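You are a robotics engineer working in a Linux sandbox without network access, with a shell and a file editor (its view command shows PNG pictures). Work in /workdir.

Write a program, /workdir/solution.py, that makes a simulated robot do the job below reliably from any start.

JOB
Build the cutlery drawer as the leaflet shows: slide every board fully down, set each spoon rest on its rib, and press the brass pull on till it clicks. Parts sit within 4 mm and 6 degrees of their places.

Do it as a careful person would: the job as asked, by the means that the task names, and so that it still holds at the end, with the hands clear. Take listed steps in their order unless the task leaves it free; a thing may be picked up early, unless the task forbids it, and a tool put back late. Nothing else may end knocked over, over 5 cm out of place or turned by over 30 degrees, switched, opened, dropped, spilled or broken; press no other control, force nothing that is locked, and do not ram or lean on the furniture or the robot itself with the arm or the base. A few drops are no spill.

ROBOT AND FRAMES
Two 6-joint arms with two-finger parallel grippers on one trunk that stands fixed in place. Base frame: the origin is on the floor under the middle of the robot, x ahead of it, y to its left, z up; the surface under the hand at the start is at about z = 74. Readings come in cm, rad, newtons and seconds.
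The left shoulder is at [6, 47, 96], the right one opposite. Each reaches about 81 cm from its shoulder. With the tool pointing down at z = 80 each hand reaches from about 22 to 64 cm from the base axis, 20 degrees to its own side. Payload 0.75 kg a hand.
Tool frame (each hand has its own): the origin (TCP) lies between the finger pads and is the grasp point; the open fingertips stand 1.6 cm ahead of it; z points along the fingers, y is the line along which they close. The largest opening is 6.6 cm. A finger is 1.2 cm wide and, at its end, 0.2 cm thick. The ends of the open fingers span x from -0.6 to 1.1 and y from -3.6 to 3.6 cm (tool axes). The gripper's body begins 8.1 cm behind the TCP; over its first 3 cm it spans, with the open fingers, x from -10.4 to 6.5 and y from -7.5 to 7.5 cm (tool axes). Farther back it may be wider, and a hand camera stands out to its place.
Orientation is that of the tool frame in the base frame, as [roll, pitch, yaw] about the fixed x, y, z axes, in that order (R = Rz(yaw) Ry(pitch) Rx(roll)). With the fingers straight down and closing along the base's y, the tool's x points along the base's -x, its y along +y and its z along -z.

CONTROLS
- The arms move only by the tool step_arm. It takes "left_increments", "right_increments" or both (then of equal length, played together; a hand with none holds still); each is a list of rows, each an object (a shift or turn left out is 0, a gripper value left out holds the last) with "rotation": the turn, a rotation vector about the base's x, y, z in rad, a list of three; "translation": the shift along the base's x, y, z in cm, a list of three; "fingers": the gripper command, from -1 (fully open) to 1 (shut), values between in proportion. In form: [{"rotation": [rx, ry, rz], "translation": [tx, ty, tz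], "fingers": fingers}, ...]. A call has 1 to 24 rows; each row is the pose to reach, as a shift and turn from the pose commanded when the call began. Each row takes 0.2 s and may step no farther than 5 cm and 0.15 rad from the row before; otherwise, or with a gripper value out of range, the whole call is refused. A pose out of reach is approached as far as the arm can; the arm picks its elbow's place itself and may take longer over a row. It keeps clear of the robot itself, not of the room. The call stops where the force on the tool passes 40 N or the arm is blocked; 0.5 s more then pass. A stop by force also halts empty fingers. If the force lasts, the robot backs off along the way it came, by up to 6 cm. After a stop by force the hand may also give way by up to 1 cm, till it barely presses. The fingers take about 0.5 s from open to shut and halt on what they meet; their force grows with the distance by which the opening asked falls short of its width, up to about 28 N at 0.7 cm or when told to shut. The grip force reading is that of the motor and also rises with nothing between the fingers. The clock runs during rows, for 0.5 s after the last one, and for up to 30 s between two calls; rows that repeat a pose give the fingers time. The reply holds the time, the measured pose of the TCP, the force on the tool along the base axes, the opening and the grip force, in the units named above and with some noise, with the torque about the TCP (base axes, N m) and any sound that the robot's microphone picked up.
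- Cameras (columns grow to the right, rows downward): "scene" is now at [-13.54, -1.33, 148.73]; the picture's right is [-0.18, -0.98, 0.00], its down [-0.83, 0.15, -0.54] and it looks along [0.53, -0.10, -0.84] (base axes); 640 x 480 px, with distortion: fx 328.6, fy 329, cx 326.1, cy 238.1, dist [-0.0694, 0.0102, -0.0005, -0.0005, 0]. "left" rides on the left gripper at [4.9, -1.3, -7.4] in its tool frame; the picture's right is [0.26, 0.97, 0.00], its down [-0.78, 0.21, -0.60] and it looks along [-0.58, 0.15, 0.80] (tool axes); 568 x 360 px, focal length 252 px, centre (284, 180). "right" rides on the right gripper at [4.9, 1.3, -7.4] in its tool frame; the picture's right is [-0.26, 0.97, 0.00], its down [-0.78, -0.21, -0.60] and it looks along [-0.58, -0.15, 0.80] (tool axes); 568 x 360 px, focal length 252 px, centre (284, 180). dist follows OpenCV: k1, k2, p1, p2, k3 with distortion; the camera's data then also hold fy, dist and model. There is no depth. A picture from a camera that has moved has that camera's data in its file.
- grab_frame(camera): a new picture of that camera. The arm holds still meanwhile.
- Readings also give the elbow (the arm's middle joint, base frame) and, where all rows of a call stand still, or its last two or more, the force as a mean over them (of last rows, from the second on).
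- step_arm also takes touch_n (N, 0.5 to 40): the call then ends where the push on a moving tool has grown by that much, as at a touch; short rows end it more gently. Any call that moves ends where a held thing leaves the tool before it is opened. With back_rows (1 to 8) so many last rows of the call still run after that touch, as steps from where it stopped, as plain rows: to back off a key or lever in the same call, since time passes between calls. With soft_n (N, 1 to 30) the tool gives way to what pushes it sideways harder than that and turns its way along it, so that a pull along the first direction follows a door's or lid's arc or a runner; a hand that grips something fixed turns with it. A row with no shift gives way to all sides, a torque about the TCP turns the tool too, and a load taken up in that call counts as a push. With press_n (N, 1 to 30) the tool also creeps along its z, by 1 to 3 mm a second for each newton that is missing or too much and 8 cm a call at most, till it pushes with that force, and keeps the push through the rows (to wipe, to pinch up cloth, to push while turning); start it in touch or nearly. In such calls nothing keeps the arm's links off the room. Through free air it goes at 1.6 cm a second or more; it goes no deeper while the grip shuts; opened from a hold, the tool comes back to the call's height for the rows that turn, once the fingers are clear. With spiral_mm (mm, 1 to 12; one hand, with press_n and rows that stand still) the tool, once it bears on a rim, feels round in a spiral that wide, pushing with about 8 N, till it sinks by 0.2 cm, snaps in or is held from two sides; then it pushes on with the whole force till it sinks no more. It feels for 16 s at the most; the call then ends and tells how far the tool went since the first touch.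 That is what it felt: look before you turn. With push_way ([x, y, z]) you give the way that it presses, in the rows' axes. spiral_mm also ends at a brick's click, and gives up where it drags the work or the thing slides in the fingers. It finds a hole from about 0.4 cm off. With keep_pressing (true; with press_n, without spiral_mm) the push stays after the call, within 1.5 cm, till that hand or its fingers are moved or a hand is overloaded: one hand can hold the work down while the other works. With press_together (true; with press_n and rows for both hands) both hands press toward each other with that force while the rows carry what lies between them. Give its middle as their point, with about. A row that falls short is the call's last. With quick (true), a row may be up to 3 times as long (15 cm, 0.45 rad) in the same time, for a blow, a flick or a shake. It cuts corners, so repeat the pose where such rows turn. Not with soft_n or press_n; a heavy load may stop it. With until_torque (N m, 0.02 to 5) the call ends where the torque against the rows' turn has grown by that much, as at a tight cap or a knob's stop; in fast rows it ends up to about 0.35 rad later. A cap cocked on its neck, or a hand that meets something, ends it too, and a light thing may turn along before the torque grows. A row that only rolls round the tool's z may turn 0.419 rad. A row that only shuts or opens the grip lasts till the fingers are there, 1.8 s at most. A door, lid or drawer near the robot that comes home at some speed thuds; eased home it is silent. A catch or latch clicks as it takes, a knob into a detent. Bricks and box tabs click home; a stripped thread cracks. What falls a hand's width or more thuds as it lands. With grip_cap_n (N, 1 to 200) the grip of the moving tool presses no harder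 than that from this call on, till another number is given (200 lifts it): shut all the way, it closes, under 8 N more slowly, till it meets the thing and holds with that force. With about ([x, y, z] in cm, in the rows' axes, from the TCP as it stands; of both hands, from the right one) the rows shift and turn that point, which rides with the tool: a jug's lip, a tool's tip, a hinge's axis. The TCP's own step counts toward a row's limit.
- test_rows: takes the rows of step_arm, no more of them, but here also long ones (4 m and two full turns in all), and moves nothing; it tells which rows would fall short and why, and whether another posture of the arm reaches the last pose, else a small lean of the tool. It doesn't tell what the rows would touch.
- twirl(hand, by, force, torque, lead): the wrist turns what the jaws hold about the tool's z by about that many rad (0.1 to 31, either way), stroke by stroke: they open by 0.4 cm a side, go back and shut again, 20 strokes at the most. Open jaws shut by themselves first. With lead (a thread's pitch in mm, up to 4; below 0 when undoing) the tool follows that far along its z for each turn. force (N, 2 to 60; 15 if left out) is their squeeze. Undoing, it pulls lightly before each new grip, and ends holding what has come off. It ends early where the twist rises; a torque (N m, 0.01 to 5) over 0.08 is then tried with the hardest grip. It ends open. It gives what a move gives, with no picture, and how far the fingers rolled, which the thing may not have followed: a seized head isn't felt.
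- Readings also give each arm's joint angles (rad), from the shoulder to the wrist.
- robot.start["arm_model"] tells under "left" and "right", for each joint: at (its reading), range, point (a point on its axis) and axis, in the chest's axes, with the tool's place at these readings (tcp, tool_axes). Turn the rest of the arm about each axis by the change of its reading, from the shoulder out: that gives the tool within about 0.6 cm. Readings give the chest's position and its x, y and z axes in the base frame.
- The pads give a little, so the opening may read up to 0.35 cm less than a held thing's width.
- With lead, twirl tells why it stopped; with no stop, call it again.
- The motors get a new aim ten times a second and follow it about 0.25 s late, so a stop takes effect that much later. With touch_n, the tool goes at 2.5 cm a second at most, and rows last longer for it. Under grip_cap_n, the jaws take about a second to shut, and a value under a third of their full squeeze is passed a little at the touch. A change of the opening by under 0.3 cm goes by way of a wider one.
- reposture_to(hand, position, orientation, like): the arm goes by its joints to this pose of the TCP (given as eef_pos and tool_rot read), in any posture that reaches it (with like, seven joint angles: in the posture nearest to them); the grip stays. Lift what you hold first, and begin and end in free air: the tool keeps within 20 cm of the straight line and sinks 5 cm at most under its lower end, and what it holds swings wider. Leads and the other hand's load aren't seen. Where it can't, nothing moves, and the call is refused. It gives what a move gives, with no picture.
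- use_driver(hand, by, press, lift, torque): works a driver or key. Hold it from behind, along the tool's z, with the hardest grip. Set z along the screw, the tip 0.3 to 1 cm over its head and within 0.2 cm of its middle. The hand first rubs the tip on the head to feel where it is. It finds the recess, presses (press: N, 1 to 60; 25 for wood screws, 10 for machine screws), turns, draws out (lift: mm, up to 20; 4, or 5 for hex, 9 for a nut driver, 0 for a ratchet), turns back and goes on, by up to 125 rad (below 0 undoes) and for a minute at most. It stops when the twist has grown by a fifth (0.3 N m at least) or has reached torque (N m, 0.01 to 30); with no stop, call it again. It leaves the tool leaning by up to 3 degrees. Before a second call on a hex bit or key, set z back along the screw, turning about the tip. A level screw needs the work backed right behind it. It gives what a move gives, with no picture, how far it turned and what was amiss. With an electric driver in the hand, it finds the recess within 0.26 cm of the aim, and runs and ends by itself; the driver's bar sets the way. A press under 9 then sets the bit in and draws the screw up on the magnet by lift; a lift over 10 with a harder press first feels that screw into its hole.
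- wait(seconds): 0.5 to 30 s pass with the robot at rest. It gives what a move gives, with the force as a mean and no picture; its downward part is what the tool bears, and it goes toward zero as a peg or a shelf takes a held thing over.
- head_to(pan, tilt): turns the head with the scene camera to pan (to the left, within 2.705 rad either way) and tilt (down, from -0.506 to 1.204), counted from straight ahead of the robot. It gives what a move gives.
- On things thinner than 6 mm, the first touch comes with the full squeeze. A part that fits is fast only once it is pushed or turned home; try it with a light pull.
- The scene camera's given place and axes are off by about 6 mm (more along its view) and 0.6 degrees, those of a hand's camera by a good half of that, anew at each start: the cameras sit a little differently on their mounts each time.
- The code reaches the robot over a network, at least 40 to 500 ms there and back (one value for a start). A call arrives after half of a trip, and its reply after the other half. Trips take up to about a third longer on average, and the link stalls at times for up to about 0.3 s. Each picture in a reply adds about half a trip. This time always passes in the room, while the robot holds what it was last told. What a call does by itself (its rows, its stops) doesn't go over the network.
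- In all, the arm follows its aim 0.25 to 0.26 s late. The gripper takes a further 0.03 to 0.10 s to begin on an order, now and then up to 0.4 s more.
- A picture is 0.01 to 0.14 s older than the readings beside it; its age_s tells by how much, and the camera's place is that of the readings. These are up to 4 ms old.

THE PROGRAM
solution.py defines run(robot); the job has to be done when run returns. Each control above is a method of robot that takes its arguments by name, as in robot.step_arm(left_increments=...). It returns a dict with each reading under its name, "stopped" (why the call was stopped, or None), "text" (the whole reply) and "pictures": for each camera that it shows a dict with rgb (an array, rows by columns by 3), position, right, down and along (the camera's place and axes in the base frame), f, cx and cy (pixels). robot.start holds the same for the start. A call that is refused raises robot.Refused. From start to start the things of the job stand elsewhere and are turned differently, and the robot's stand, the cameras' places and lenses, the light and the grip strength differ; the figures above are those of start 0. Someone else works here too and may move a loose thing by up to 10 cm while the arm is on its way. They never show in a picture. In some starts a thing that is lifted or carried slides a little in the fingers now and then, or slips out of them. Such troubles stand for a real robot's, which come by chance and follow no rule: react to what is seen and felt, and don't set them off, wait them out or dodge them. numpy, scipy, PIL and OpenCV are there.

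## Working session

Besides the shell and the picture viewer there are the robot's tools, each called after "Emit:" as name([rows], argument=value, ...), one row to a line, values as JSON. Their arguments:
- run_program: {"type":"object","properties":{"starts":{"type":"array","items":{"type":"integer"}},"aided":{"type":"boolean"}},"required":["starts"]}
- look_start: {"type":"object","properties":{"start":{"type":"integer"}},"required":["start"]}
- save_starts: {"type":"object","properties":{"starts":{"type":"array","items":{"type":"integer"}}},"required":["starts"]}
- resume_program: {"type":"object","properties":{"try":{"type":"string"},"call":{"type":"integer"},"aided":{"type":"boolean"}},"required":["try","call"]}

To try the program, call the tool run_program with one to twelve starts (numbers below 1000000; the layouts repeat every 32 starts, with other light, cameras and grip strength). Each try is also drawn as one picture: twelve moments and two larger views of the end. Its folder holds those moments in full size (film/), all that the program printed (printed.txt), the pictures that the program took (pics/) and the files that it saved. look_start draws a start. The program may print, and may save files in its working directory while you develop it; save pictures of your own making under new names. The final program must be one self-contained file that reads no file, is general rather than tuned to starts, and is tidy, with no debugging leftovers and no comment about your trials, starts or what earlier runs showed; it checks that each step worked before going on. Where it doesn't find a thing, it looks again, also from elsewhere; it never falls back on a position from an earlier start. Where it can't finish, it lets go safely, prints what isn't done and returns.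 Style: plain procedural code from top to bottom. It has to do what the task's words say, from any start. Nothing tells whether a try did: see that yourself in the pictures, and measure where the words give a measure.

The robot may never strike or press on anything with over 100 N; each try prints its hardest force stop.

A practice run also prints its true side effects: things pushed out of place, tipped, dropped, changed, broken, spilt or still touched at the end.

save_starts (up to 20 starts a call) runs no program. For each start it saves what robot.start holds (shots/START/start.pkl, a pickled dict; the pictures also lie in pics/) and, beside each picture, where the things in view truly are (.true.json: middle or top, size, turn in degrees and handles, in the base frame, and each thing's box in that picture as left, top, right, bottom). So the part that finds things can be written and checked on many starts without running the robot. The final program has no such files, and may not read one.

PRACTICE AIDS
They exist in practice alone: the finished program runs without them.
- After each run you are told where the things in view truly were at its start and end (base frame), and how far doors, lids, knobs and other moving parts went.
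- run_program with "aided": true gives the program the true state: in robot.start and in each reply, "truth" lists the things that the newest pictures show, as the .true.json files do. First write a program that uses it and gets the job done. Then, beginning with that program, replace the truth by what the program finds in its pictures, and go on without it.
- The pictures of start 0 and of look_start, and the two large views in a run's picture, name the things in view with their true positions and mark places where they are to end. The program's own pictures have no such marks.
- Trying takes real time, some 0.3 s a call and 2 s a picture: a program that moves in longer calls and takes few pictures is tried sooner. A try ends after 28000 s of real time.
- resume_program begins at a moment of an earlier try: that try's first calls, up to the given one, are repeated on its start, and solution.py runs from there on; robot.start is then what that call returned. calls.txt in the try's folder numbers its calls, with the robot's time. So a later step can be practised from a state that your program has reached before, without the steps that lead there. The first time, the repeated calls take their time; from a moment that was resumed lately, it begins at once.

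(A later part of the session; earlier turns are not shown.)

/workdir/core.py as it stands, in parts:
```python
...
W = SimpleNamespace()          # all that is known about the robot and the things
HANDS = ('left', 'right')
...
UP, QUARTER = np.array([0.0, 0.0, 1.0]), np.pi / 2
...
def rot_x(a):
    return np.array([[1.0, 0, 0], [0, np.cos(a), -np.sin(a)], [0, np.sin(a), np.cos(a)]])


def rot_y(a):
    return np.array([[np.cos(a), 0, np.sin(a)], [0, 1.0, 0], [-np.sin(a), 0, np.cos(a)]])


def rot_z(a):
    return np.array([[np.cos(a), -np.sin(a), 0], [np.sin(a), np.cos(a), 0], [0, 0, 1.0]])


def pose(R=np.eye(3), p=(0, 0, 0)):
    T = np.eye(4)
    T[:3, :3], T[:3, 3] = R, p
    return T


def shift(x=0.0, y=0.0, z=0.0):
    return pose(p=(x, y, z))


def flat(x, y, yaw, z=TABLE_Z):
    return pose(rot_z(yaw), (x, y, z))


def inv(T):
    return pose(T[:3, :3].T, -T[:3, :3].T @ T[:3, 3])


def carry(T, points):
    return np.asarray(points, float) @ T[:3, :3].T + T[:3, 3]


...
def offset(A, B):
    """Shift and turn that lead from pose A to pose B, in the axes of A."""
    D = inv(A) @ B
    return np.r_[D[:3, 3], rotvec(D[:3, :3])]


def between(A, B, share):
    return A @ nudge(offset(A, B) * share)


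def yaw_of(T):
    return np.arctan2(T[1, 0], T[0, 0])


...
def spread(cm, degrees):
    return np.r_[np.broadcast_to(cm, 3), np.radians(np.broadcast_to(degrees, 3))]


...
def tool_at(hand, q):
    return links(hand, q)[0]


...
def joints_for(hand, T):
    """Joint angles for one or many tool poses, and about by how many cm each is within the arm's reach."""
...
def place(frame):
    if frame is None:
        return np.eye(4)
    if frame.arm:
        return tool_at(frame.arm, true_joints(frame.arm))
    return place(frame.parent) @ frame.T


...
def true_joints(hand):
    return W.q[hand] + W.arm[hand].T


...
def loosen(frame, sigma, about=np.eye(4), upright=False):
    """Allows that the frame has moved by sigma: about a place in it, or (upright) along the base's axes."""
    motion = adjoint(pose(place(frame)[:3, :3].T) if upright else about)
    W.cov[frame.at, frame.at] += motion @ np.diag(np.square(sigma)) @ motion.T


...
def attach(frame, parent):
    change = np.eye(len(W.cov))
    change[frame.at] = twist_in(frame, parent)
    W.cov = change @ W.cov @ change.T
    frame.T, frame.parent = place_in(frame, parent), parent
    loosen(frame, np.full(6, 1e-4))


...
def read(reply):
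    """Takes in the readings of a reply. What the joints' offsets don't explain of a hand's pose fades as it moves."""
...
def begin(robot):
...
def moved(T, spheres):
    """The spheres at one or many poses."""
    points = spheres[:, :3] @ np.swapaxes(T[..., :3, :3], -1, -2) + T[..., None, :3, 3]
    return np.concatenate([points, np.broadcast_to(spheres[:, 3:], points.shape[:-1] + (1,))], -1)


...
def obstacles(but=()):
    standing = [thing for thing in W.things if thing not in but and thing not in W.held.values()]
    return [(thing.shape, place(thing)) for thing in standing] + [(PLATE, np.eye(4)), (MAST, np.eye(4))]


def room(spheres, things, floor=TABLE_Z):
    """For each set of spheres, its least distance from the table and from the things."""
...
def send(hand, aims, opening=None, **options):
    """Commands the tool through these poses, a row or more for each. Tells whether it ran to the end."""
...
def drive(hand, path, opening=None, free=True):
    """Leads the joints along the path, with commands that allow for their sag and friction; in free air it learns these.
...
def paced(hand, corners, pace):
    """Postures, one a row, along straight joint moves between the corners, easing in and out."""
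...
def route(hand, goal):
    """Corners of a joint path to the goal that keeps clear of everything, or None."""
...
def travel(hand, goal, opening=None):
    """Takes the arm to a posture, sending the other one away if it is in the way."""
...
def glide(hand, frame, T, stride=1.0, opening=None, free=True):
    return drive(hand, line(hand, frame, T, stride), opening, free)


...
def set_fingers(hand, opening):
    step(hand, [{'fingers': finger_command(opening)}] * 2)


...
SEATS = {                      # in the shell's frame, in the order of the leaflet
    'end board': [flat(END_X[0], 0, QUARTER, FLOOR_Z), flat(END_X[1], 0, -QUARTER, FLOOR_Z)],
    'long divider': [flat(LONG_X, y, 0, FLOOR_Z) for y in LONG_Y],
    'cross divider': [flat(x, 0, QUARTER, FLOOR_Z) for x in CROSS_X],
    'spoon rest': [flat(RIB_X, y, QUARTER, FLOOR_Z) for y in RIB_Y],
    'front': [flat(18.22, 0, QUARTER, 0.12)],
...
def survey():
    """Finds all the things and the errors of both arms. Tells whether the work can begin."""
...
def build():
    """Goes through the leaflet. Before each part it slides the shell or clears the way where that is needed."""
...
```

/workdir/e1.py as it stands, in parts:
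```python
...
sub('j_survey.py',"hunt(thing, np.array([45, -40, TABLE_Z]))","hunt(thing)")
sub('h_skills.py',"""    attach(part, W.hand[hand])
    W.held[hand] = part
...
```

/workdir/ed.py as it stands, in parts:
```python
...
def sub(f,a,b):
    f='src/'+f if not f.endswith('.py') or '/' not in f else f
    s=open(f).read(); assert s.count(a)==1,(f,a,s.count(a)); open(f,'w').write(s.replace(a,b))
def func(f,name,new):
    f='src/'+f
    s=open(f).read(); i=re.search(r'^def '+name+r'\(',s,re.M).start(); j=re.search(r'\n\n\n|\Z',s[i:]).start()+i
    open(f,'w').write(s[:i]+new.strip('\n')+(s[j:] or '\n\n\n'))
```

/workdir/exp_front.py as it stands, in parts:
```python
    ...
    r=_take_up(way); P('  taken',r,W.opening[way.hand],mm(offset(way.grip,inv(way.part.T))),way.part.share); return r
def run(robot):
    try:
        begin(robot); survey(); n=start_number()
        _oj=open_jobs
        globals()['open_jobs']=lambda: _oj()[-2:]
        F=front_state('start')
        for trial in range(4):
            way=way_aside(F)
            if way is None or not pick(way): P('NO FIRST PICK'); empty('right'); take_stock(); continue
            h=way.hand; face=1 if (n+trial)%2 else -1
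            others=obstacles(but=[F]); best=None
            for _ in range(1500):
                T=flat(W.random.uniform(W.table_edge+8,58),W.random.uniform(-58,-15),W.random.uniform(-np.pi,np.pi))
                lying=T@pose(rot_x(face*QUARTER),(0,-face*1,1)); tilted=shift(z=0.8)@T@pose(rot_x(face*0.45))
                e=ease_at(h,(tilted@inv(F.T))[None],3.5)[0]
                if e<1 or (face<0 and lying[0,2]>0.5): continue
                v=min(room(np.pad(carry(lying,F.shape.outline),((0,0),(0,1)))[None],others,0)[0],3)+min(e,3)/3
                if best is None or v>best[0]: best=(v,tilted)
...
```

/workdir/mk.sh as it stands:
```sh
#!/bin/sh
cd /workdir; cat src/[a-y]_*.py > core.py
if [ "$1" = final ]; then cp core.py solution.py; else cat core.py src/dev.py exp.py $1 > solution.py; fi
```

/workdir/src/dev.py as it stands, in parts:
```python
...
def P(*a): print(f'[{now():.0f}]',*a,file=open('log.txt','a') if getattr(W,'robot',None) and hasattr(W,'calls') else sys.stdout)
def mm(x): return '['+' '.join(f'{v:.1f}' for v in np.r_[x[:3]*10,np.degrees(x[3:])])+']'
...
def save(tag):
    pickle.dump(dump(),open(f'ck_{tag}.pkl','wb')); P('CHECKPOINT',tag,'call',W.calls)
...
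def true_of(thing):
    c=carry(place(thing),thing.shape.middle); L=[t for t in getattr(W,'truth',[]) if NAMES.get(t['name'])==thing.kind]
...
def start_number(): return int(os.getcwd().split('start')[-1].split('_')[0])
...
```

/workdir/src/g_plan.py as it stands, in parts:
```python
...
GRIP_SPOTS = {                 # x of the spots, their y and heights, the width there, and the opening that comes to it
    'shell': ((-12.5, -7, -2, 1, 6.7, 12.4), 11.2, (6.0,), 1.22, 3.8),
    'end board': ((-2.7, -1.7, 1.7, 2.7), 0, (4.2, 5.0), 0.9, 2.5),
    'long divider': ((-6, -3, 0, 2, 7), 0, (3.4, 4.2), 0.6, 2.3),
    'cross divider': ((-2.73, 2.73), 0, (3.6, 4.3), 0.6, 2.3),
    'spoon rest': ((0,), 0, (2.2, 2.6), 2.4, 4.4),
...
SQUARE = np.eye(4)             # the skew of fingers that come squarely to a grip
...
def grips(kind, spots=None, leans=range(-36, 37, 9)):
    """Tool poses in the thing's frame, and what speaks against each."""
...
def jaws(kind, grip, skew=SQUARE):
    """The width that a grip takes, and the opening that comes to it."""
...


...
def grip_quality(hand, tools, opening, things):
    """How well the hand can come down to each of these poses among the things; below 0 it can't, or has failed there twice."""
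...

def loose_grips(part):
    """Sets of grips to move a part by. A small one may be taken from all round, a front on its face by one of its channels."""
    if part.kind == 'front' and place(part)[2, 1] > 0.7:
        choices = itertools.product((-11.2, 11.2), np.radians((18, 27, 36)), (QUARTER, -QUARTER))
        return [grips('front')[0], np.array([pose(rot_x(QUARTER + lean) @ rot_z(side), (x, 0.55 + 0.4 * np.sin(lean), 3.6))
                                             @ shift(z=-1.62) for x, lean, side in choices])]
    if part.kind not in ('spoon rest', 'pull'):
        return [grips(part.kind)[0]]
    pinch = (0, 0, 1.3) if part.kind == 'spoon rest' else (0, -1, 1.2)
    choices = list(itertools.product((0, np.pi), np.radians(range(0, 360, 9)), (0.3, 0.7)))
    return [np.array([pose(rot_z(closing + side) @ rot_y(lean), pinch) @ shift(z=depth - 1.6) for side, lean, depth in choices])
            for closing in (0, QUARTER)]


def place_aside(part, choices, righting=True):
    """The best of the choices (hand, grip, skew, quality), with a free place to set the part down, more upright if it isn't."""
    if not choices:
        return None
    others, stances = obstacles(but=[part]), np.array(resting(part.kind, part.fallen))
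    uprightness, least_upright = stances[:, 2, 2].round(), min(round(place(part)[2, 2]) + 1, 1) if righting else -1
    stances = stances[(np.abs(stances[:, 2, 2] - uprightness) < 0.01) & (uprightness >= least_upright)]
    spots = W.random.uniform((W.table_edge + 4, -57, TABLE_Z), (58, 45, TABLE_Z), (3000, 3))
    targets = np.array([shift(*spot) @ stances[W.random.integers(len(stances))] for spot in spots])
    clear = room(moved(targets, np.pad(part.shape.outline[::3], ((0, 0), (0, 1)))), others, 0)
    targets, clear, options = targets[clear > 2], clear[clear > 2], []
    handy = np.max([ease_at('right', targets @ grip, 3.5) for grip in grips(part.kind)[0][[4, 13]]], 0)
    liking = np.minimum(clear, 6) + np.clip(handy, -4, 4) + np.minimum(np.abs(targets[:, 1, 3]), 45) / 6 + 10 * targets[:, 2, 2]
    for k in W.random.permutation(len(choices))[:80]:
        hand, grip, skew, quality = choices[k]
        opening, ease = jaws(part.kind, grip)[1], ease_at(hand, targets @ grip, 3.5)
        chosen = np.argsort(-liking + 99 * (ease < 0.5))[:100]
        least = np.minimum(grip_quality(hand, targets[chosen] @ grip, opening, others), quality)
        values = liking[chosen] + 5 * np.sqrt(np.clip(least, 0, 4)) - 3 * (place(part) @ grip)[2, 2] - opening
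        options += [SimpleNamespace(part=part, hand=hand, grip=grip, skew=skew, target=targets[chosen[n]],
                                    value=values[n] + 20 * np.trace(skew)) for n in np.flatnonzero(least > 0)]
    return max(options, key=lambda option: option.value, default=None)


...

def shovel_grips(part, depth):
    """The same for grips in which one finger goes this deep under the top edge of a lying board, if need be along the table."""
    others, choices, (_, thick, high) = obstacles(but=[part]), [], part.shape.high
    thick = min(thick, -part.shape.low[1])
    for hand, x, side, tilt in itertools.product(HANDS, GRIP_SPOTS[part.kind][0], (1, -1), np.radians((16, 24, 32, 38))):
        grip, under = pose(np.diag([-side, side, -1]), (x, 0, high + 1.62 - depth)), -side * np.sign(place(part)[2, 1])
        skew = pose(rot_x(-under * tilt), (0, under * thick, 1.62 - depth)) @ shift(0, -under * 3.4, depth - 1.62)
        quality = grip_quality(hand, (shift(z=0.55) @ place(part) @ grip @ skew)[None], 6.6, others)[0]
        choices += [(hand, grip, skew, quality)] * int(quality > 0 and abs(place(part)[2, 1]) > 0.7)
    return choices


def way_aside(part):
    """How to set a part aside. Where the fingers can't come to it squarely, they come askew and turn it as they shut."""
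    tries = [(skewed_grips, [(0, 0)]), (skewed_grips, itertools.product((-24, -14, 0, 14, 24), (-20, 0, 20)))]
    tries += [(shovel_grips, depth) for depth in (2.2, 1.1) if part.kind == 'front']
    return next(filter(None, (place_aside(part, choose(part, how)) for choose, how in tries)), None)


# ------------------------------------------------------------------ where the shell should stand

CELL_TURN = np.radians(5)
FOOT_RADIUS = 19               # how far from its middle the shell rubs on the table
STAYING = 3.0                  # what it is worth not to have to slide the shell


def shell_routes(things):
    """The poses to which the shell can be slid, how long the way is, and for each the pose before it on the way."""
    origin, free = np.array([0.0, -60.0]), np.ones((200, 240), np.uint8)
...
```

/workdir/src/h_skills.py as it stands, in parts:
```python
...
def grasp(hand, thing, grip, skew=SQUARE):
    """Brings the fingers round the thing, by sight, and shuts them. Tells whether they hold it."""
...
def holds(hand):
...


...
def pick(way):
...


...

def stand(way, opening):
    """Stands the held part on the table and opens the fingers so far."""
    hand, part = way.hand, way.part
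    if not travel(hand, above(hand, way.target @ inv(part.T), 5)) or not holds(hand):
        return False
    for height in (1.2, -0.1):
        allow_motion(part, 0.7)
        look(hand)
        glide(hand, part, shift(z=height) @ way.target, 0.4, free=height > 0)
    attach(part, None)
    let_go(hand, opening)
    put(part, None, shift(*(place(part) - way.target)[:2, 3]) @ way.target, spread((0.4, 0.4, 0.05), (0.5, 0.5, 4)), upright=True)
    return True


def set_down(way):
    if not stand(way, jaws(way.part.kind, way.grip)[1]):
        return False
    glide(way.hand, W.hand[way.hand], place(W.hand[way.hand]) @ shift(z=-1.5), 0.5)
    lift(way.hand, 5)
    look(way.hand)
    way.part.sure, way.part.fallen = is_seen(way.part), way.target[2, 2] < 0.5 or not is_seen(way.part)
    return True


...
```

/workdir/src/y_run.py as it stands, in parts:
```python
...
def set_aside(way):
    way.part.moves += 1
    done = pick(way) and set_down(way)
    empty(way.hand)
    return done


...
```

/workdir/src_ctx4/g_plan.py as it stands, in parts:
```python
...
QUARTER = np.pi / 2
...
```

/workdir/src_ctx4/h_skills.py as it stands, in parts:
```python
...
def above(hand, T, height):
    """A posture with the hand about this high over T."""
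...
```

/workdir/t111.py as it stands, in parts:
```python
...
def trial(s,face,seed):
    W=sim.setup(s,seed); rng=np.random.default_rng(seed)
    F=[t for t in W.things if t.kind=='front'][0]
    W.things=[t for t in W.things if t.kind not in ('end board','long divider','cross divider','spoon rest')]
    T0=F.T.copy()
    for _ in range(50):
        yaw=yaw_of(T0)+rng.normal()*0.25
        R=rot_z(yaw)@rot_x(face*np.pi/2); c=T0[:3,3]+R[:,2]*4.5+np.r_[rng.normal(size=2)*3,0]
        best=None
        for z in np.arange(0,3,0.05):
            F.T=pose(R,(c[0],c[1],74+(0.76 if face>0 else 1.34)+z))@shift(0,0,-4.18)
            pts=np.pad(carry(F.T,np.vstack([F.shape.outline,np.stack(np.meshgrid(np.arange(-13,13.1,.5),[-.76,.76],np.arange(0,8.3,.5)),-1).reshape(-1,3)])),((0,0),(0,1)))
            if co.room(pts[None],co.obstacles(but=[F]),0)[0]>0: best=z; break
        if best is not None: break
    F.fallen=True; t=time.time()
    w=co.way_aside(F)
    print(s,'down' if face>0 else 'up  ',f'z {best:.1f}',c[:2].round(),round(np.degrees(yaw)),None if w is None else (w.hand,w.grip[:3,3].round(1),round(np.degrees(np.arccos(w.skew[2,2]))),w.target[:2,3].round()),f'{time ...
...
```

```bash
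cd /workdir && cat > e5.py <<'E'
from ed import *
func('g_plan.py','loose_grips','''def loose_grips(part):
    """Sets of grips to move a part by. A small one may be taken by its sides or by its ends, from all round."""
    if part.kind not in ('spoon rest', 'pull'):
        return [grips(part.kind)[0]]
    pinch = (0, 0, 1.3) if part.kind == 'spoon rest' else (0, -1, 1.2)
    choices = list(itertools.product((0, np.pi), np.radians(range(0, 360, 9)), (0.3, 0.7)))
    return [np.array([pose(rot_z(closing + side) @ rot_y(lean), pinch) @ shift(z=depth - 1.6) for side, lean, depth in choices])
            for closing in (0, QUARTER)]
''')
func('g_plan.py','shovel_grips','''def shovel_grips(part, depth):
    """The same for grips in which one finger goes this deep under the top edge of a lying front, if need be along the table."""
    others, choices = obstacles(but=[part]), []
    for hand, x, side, tilt in itertools.product(HANDS, GRIP_SPOTS['front'][0], (1, -1), np.radians((16, 24, 32, 38))):
        grip, under = pose(np.diag([-side, side, -1]), (x, 0, 9.98 - depth)), -side * np.sign(place(part)[2, 1])
        skew = pose(rot_x(-under * tilt), (0, 0.76 * under, 1.62 - depth)) @ shift(0, -3.4 * under, depth - 1.62)
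        quality = grip_quality(hand, (shift(z=0.55) @ place(part) @ grip @ skew)[None], 6.6, others)[0]
        choices += [(hand, grip, skew, quality)] * int(quality > 0)
    return choices


def way_to_roll(part):
    """How to raise a front that lies on its face: held by one of its channels, it is rolled onto its lower edge."""
    start, others, options = place(part), obstacles(but=[part]), []
    moves = W.random.normal(size=(300, 3)) * W.random.uniform(0, 1, (300, 1)) * [8, 8, 1.2]
    targets = [flat(start[0, 3] + x, start[1, 3] + y, yaw_of(start) + turn) for x, y, turn in moves]
    paths = np.array([[between(start, T, share) for share in np.linspace(0, 1, 7)] for T in targets])
    gaps = room(moved(paths, np.pad(part.shape.outline[::2], ((0, 0), (0, 1)))), others, 0)
    good = (gaps.min(1) > min(gaps[0, 0] - 0.2, 0.5)) & (gaps[:, -1] > 1) & on_table(paths[:, -1, :3, 3])
    paths, costs = paths[good], np.linalg.norm(moves * [0.1, 0.1, 1.5], axis=1)[good]
    for hand, x, lean, side in itertools.product(HANDS, (-11.2, 11.2), np.radians((20, 28, 38)), (QUARTER, -QUARTER)):
        grip = pose(rot_x(QUARTER + lean) @ rot_z(side), (x, 0.55 + 0.4 * np.sin(lean), 3.8)) @ shift(z=-1.62)
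        quality = grip_quality(hand, paths @ grip, 3.6, others).min(1)
        quality[np.abs(np.diff(joints_for(hand, paths @ grip)[0], axis=1)).max((1, 2)) > 0.9] = -1
        options += [SimpleNamespace(part=part, hand=hand, grip=grip, skew=SQUARE, target=paths[k, -1],
                                    value=np.sqrt(min(quality[k], 3)) - costs[k] - lean) for k in np.flatnonzero(quality > 0)]
    return max(options, key=lambda option: option.value, default=None)
''')
func('g_plan.py','way_aside','''def way_aside(part):
    """How to set a part aside. Where the fingers can't come to it squarely, they come askew and turn it as they shut."""
    lying = place(part)[2, 1] * (part.kind == 'front')
    tries = [(skewed_grips, [(0, 0)]), (skewed_grips, itertools.product((-24, -14, 0, 14, 24), (-20, 0, 20)))]
    tries += [(shovel_grips, depth) for depth in (2.2, 1.1) if abs(lying) > 0.7]
    way = next(filter(None, (place_aside(part, choose(part, how)) for choose, how in tries)), None)
    return way_to_roll(part) if way is None and lying > 0.7 else way
''')
sub('g_plan.py','''def place_aside(''','''def on_table(points):
    return (points[:, 0] > W.table_edge + 4) & (points[:, 1] > -62)


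def place_aside(''')
sub('h_skills.py','''def stand(way, opening):
    """Stands the held part on the table and opens the fingers so far."""
    hand, part = way.hand, way.part
    if not travel(hand, above(hand, way.target @ inv(part.T), 5)) or not holds(hand):
        return False
    for height in (1.2, -0.1):
''','''def roll_up(way):
    """Takes a lying front by a channel and rolls it upright without lifting it, which that grip would not bear for long."""
    hand, part = way.hand, way.part
    if not grasp(hand, part, way.grip):
        return False
    part.guess, W.held[hand] = place(part), part
    attach(part, W.hand[hand])
    glide(hand, part, shift(z=0.2) @ way.target, 1.8, free=False)
    loosen(part, spread(0.2, (6, 1.5, 2)), way.grip)
    return holds(hand)


def stand(way, opening, heights=(1.2, -0.1)):
    """Stands the held part on the table by way of these heights, and opens the fingers so far."""
    hand, part = way.hand, way.part
    if heights[0] > 1 and not travel(hand, above(hand, way.target @ inv(part.T), 5)) or not holds(hand):
        return False
    for height in heights:
''')
sub('h_skills.py','''def set_down(way):
    if not stand(way, jaws(way.part.kind, way.grip)[1]):''','''def set_down(way, heights=(1.2, -0.1)):
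    if not stand(way, jaws(way.part.kind, way.grip)[1], heights):''')
sub('y_run.py','''    done = pick(way) and set_down(way)
''','''    if way.part.kind == 'front' and abs(way.grip[0, 1]) > 0.5:
        done = roll_up(way) and set_down(way, [-0.1])
    else:
        done = pick(way) and set_down(way)
''')
E
python e5.py && ./mk.sh && cat >> t111.py <<'E'
E
sed -i 's/yaw=yaw_of(T0)+rng.normal()\*0.25/yaw=yaw_of(T0)+rng.normal()*0.4/; s/rng.normal(size=2)\*3,0\]/rng.normal(size=2)*(3+_\/5),0]/; s/for z in np.arange(0,3,0.05)/for z in np.arange(0,0.1,0.05)/' t111.py && OMP_NUM_THREADS=1 python t111.py 0 1 2 3 4 5 6 7 8 12 15 19 25 26 30 | cut -c1-110
```

```text
0 down z 0.0 [ 56. -47.] -7 ('right', array([-11.2,   2.2,   4.6]), 0, array([ 55., -43.])) 1.9s
0 up   z 0.0 [ 61. -32.] -54 None 0.2s
1 down z 0.0 [ 36. -47.] 2 ('right', array([11.2,  2.1,  4.8]), 0, array([ 36., -43.])) 1.8s
1 up   z 0.0 [ 48. -47.] 5 ('right', array([-3. ,  0. ,  8.9]), 32, array([ 55., -56.])) 0.7s
2 down z 0.0 [ 58. -36.] -80 None 1.5s
2 up   z 0.0 [ 64. -38.] -93 None 0.2s
3 down z 0.0 [ 67. -45.] 73 None 2.4s
3 up   z 0.0 [ 59. -42.] 73 ('right', array([3. , 0. , 8.9]), 38, array([ 51., -54.])) 0.8s
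4 down z 0.0 [ 42. -49.] -14 ('right', array([-11.2,   2.1,   4.8]), 0, array([ 43., -45.])) 3.6s
4 up   z 0.0 [ 49. -53.] -21 ('right', array([0. , 0. , 8.9]), 24, array([ 40., -55.])) 1.0s
5 down z 0.0 [ 52. -45.] -129 ('right', array([-11.2,   2.2,   4.6]), 0, array([ 45., -57.])) 3.2s
5 up   z 0.0 [ 57. -45.] -107 None 0.2s
6 down z 0.0 [ 50. -51.] 24 ('right', array([-11.2,   2.1,   4.8]), 0, array([ 48., -47.])) 4.3s
6 up   z 0.1 [ 54. -47.] -9 ('right', array([0. , 0. , 7.8]), 24, array([ 51., -52.])) 0.6s
7 down z 0.0 [ 34. -50.] -44 ('right', array([11.2,  2.2,  4.6]), 0, array([ 36., -47.])) 3.0s
7 up   z 0.0 [ 41. -46.] 4 None 0.3s
8 down z 0.0 [ 50. -56.] 36 ('right', array([-11.2,   2.1,   4.8]), 0, array([ 49., -53.])) 3.4s
8 up   z 0.0 [ 63. -49.] -14 None 0.2s
12 down z 0.0 [ 39. -57.] 3 ('right', array([11.2,  2.2,  4.6]), 0, array([ 39., -53.])) 4.5s
12 up   z 0.0 [ 39. -48.] 3 ('right', array([3. , 0. , 8.9]), 32, array([ 56., -53.])) 0.8s
15 down z 0.0 [ 52. -48.] -120 ('right', array([-11.2,   2.1,   4.8]), 0, array([ 49., -54.])) 3.2s
15 up   z 0.0 [ 49. -52.] -201 ('right', array([3. , 0. , 8.9]), 24, array([ 54., -55.])) 1.1s
19 down z 0.0 [ 54. -48.] -14 ('right', array([-11.2,   2.1,   4.8]), 0, array([ 54., -44.])) 2.2s
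19 up   z 0.0 [ 55. -48.] 22 ('right', array([0. , 0. , 8.9]), 32, array([ 56., -55.])) 0.9s
25 down z 0.0 [ 48. -52.] 1 ('right', array([-11.2,   2.2,   4.6]), 0, array([ 48., -48.])) 3.8s
25 up   z 0.0 [ 45. -23.] 6 None 0.2s
26 down z 0.0 [ 61. -32.] -49 None 2.1s
26 up   z 0.0 [ 67. -26.] -49 None 0.2s
30 down z 0.0 [ 45. -55.] -52 ('right', array([11.2,  2.1,  4.8]), 0, array([ 40., -51.])) 3.2s
30 up   z 0.0 [ 56. -51.] -110 None 0.2s
```

```bash
cd /workdir && cat > exp_drop.py <<'E'


exec(open('/workdir/exp_front.py').read().replace('face=1 if (n+trial)%2 else -1','face=1').replace('def run(','def run_front('))
def part_state(tag,F):
    t=true_of(F)
    P('PART',tag,F.kind,'est',carry(place(F),F.shape.middle).round(1),'up',place(F)[2,:3].round(2),F.sure,F in W.things,'true',t and (t['centre'],t['tilt']))
class Enough(Exception): pass
def bring(way):
    h,part=way.hand,way.part
    P('GOT',part.kind,W.drops,'handed' if way.handed else '',mm(offset(way.grip,inv(part.T))),'real',int(time.time()-W.t0))
    W.drops+=1; W.setbacks=-1; W.dropped=part
    T=place(W.shell)@way.goal@shift(z=8)@inv(part.T); corners=route(h,above(h,T,4))
    path=paced(h,corners,0.75) if corners is not None else np.array([true_joints(h)]*20)
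    n=min(W.random.integers(2,9),len(path)-3)
    drive(h,path[:n]); 
    send(h,[tool_at(h,q-W.arm[h].T+W.friction[h][:,0]) for q in path[n:n+3]],W.width[h]+0.8); set_fingers(h,0)
    P('DROP',part.kind,carry(place(part),part.shape.middle).round(1))
    return False
_take_stock=take_stock
def take_stock():
    _take_stock()
    if getattr(W,'dropped',None):
        part_state('stock',W.dropped)
        if W.drops>=3 or time.time()-W.t0>1500: raise Enough()
def run(robot):
    n=start_number()
    if n<32: return run_front(robot)
    try:
        begin(robot); survey(); _oj=open_jobs
        for job in (n%3,3+2*(n%2),5-2*(n%2)):
            globals()['open_jobs']=lambda: [(k,s,[W.dropped] if W.dropped and W.dropped in W.things else [] if W.dropped else p) for k,s,p in _oj()[job:job+1]]
            W.drops,W.dropped,W.setbacks=0,None,0
            try: build(); P('GAVE UP',list(SEATS)[job]); save(f'g{job}')
            except Enough: pass
            if time.time()-W.t0>1400: break
    except Exception: P('CRASH',traceback.format_exc()); save('crash')
E
python - <<'E'
s=open('/workdir/exp_drop.py').read()
f=open('/workdir/exp_front.py').read().replace('face=1 if (n+trial)%2 else -1','face=1').replace('def run(','def run_front(')
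s=s.replace(s.split('\n')[2],f)
open('/workdir/exp_drop.py','w').write(s)
E
./mk.sh exp_drop.py && python -c "import solution"
```

```text
(no output)
```

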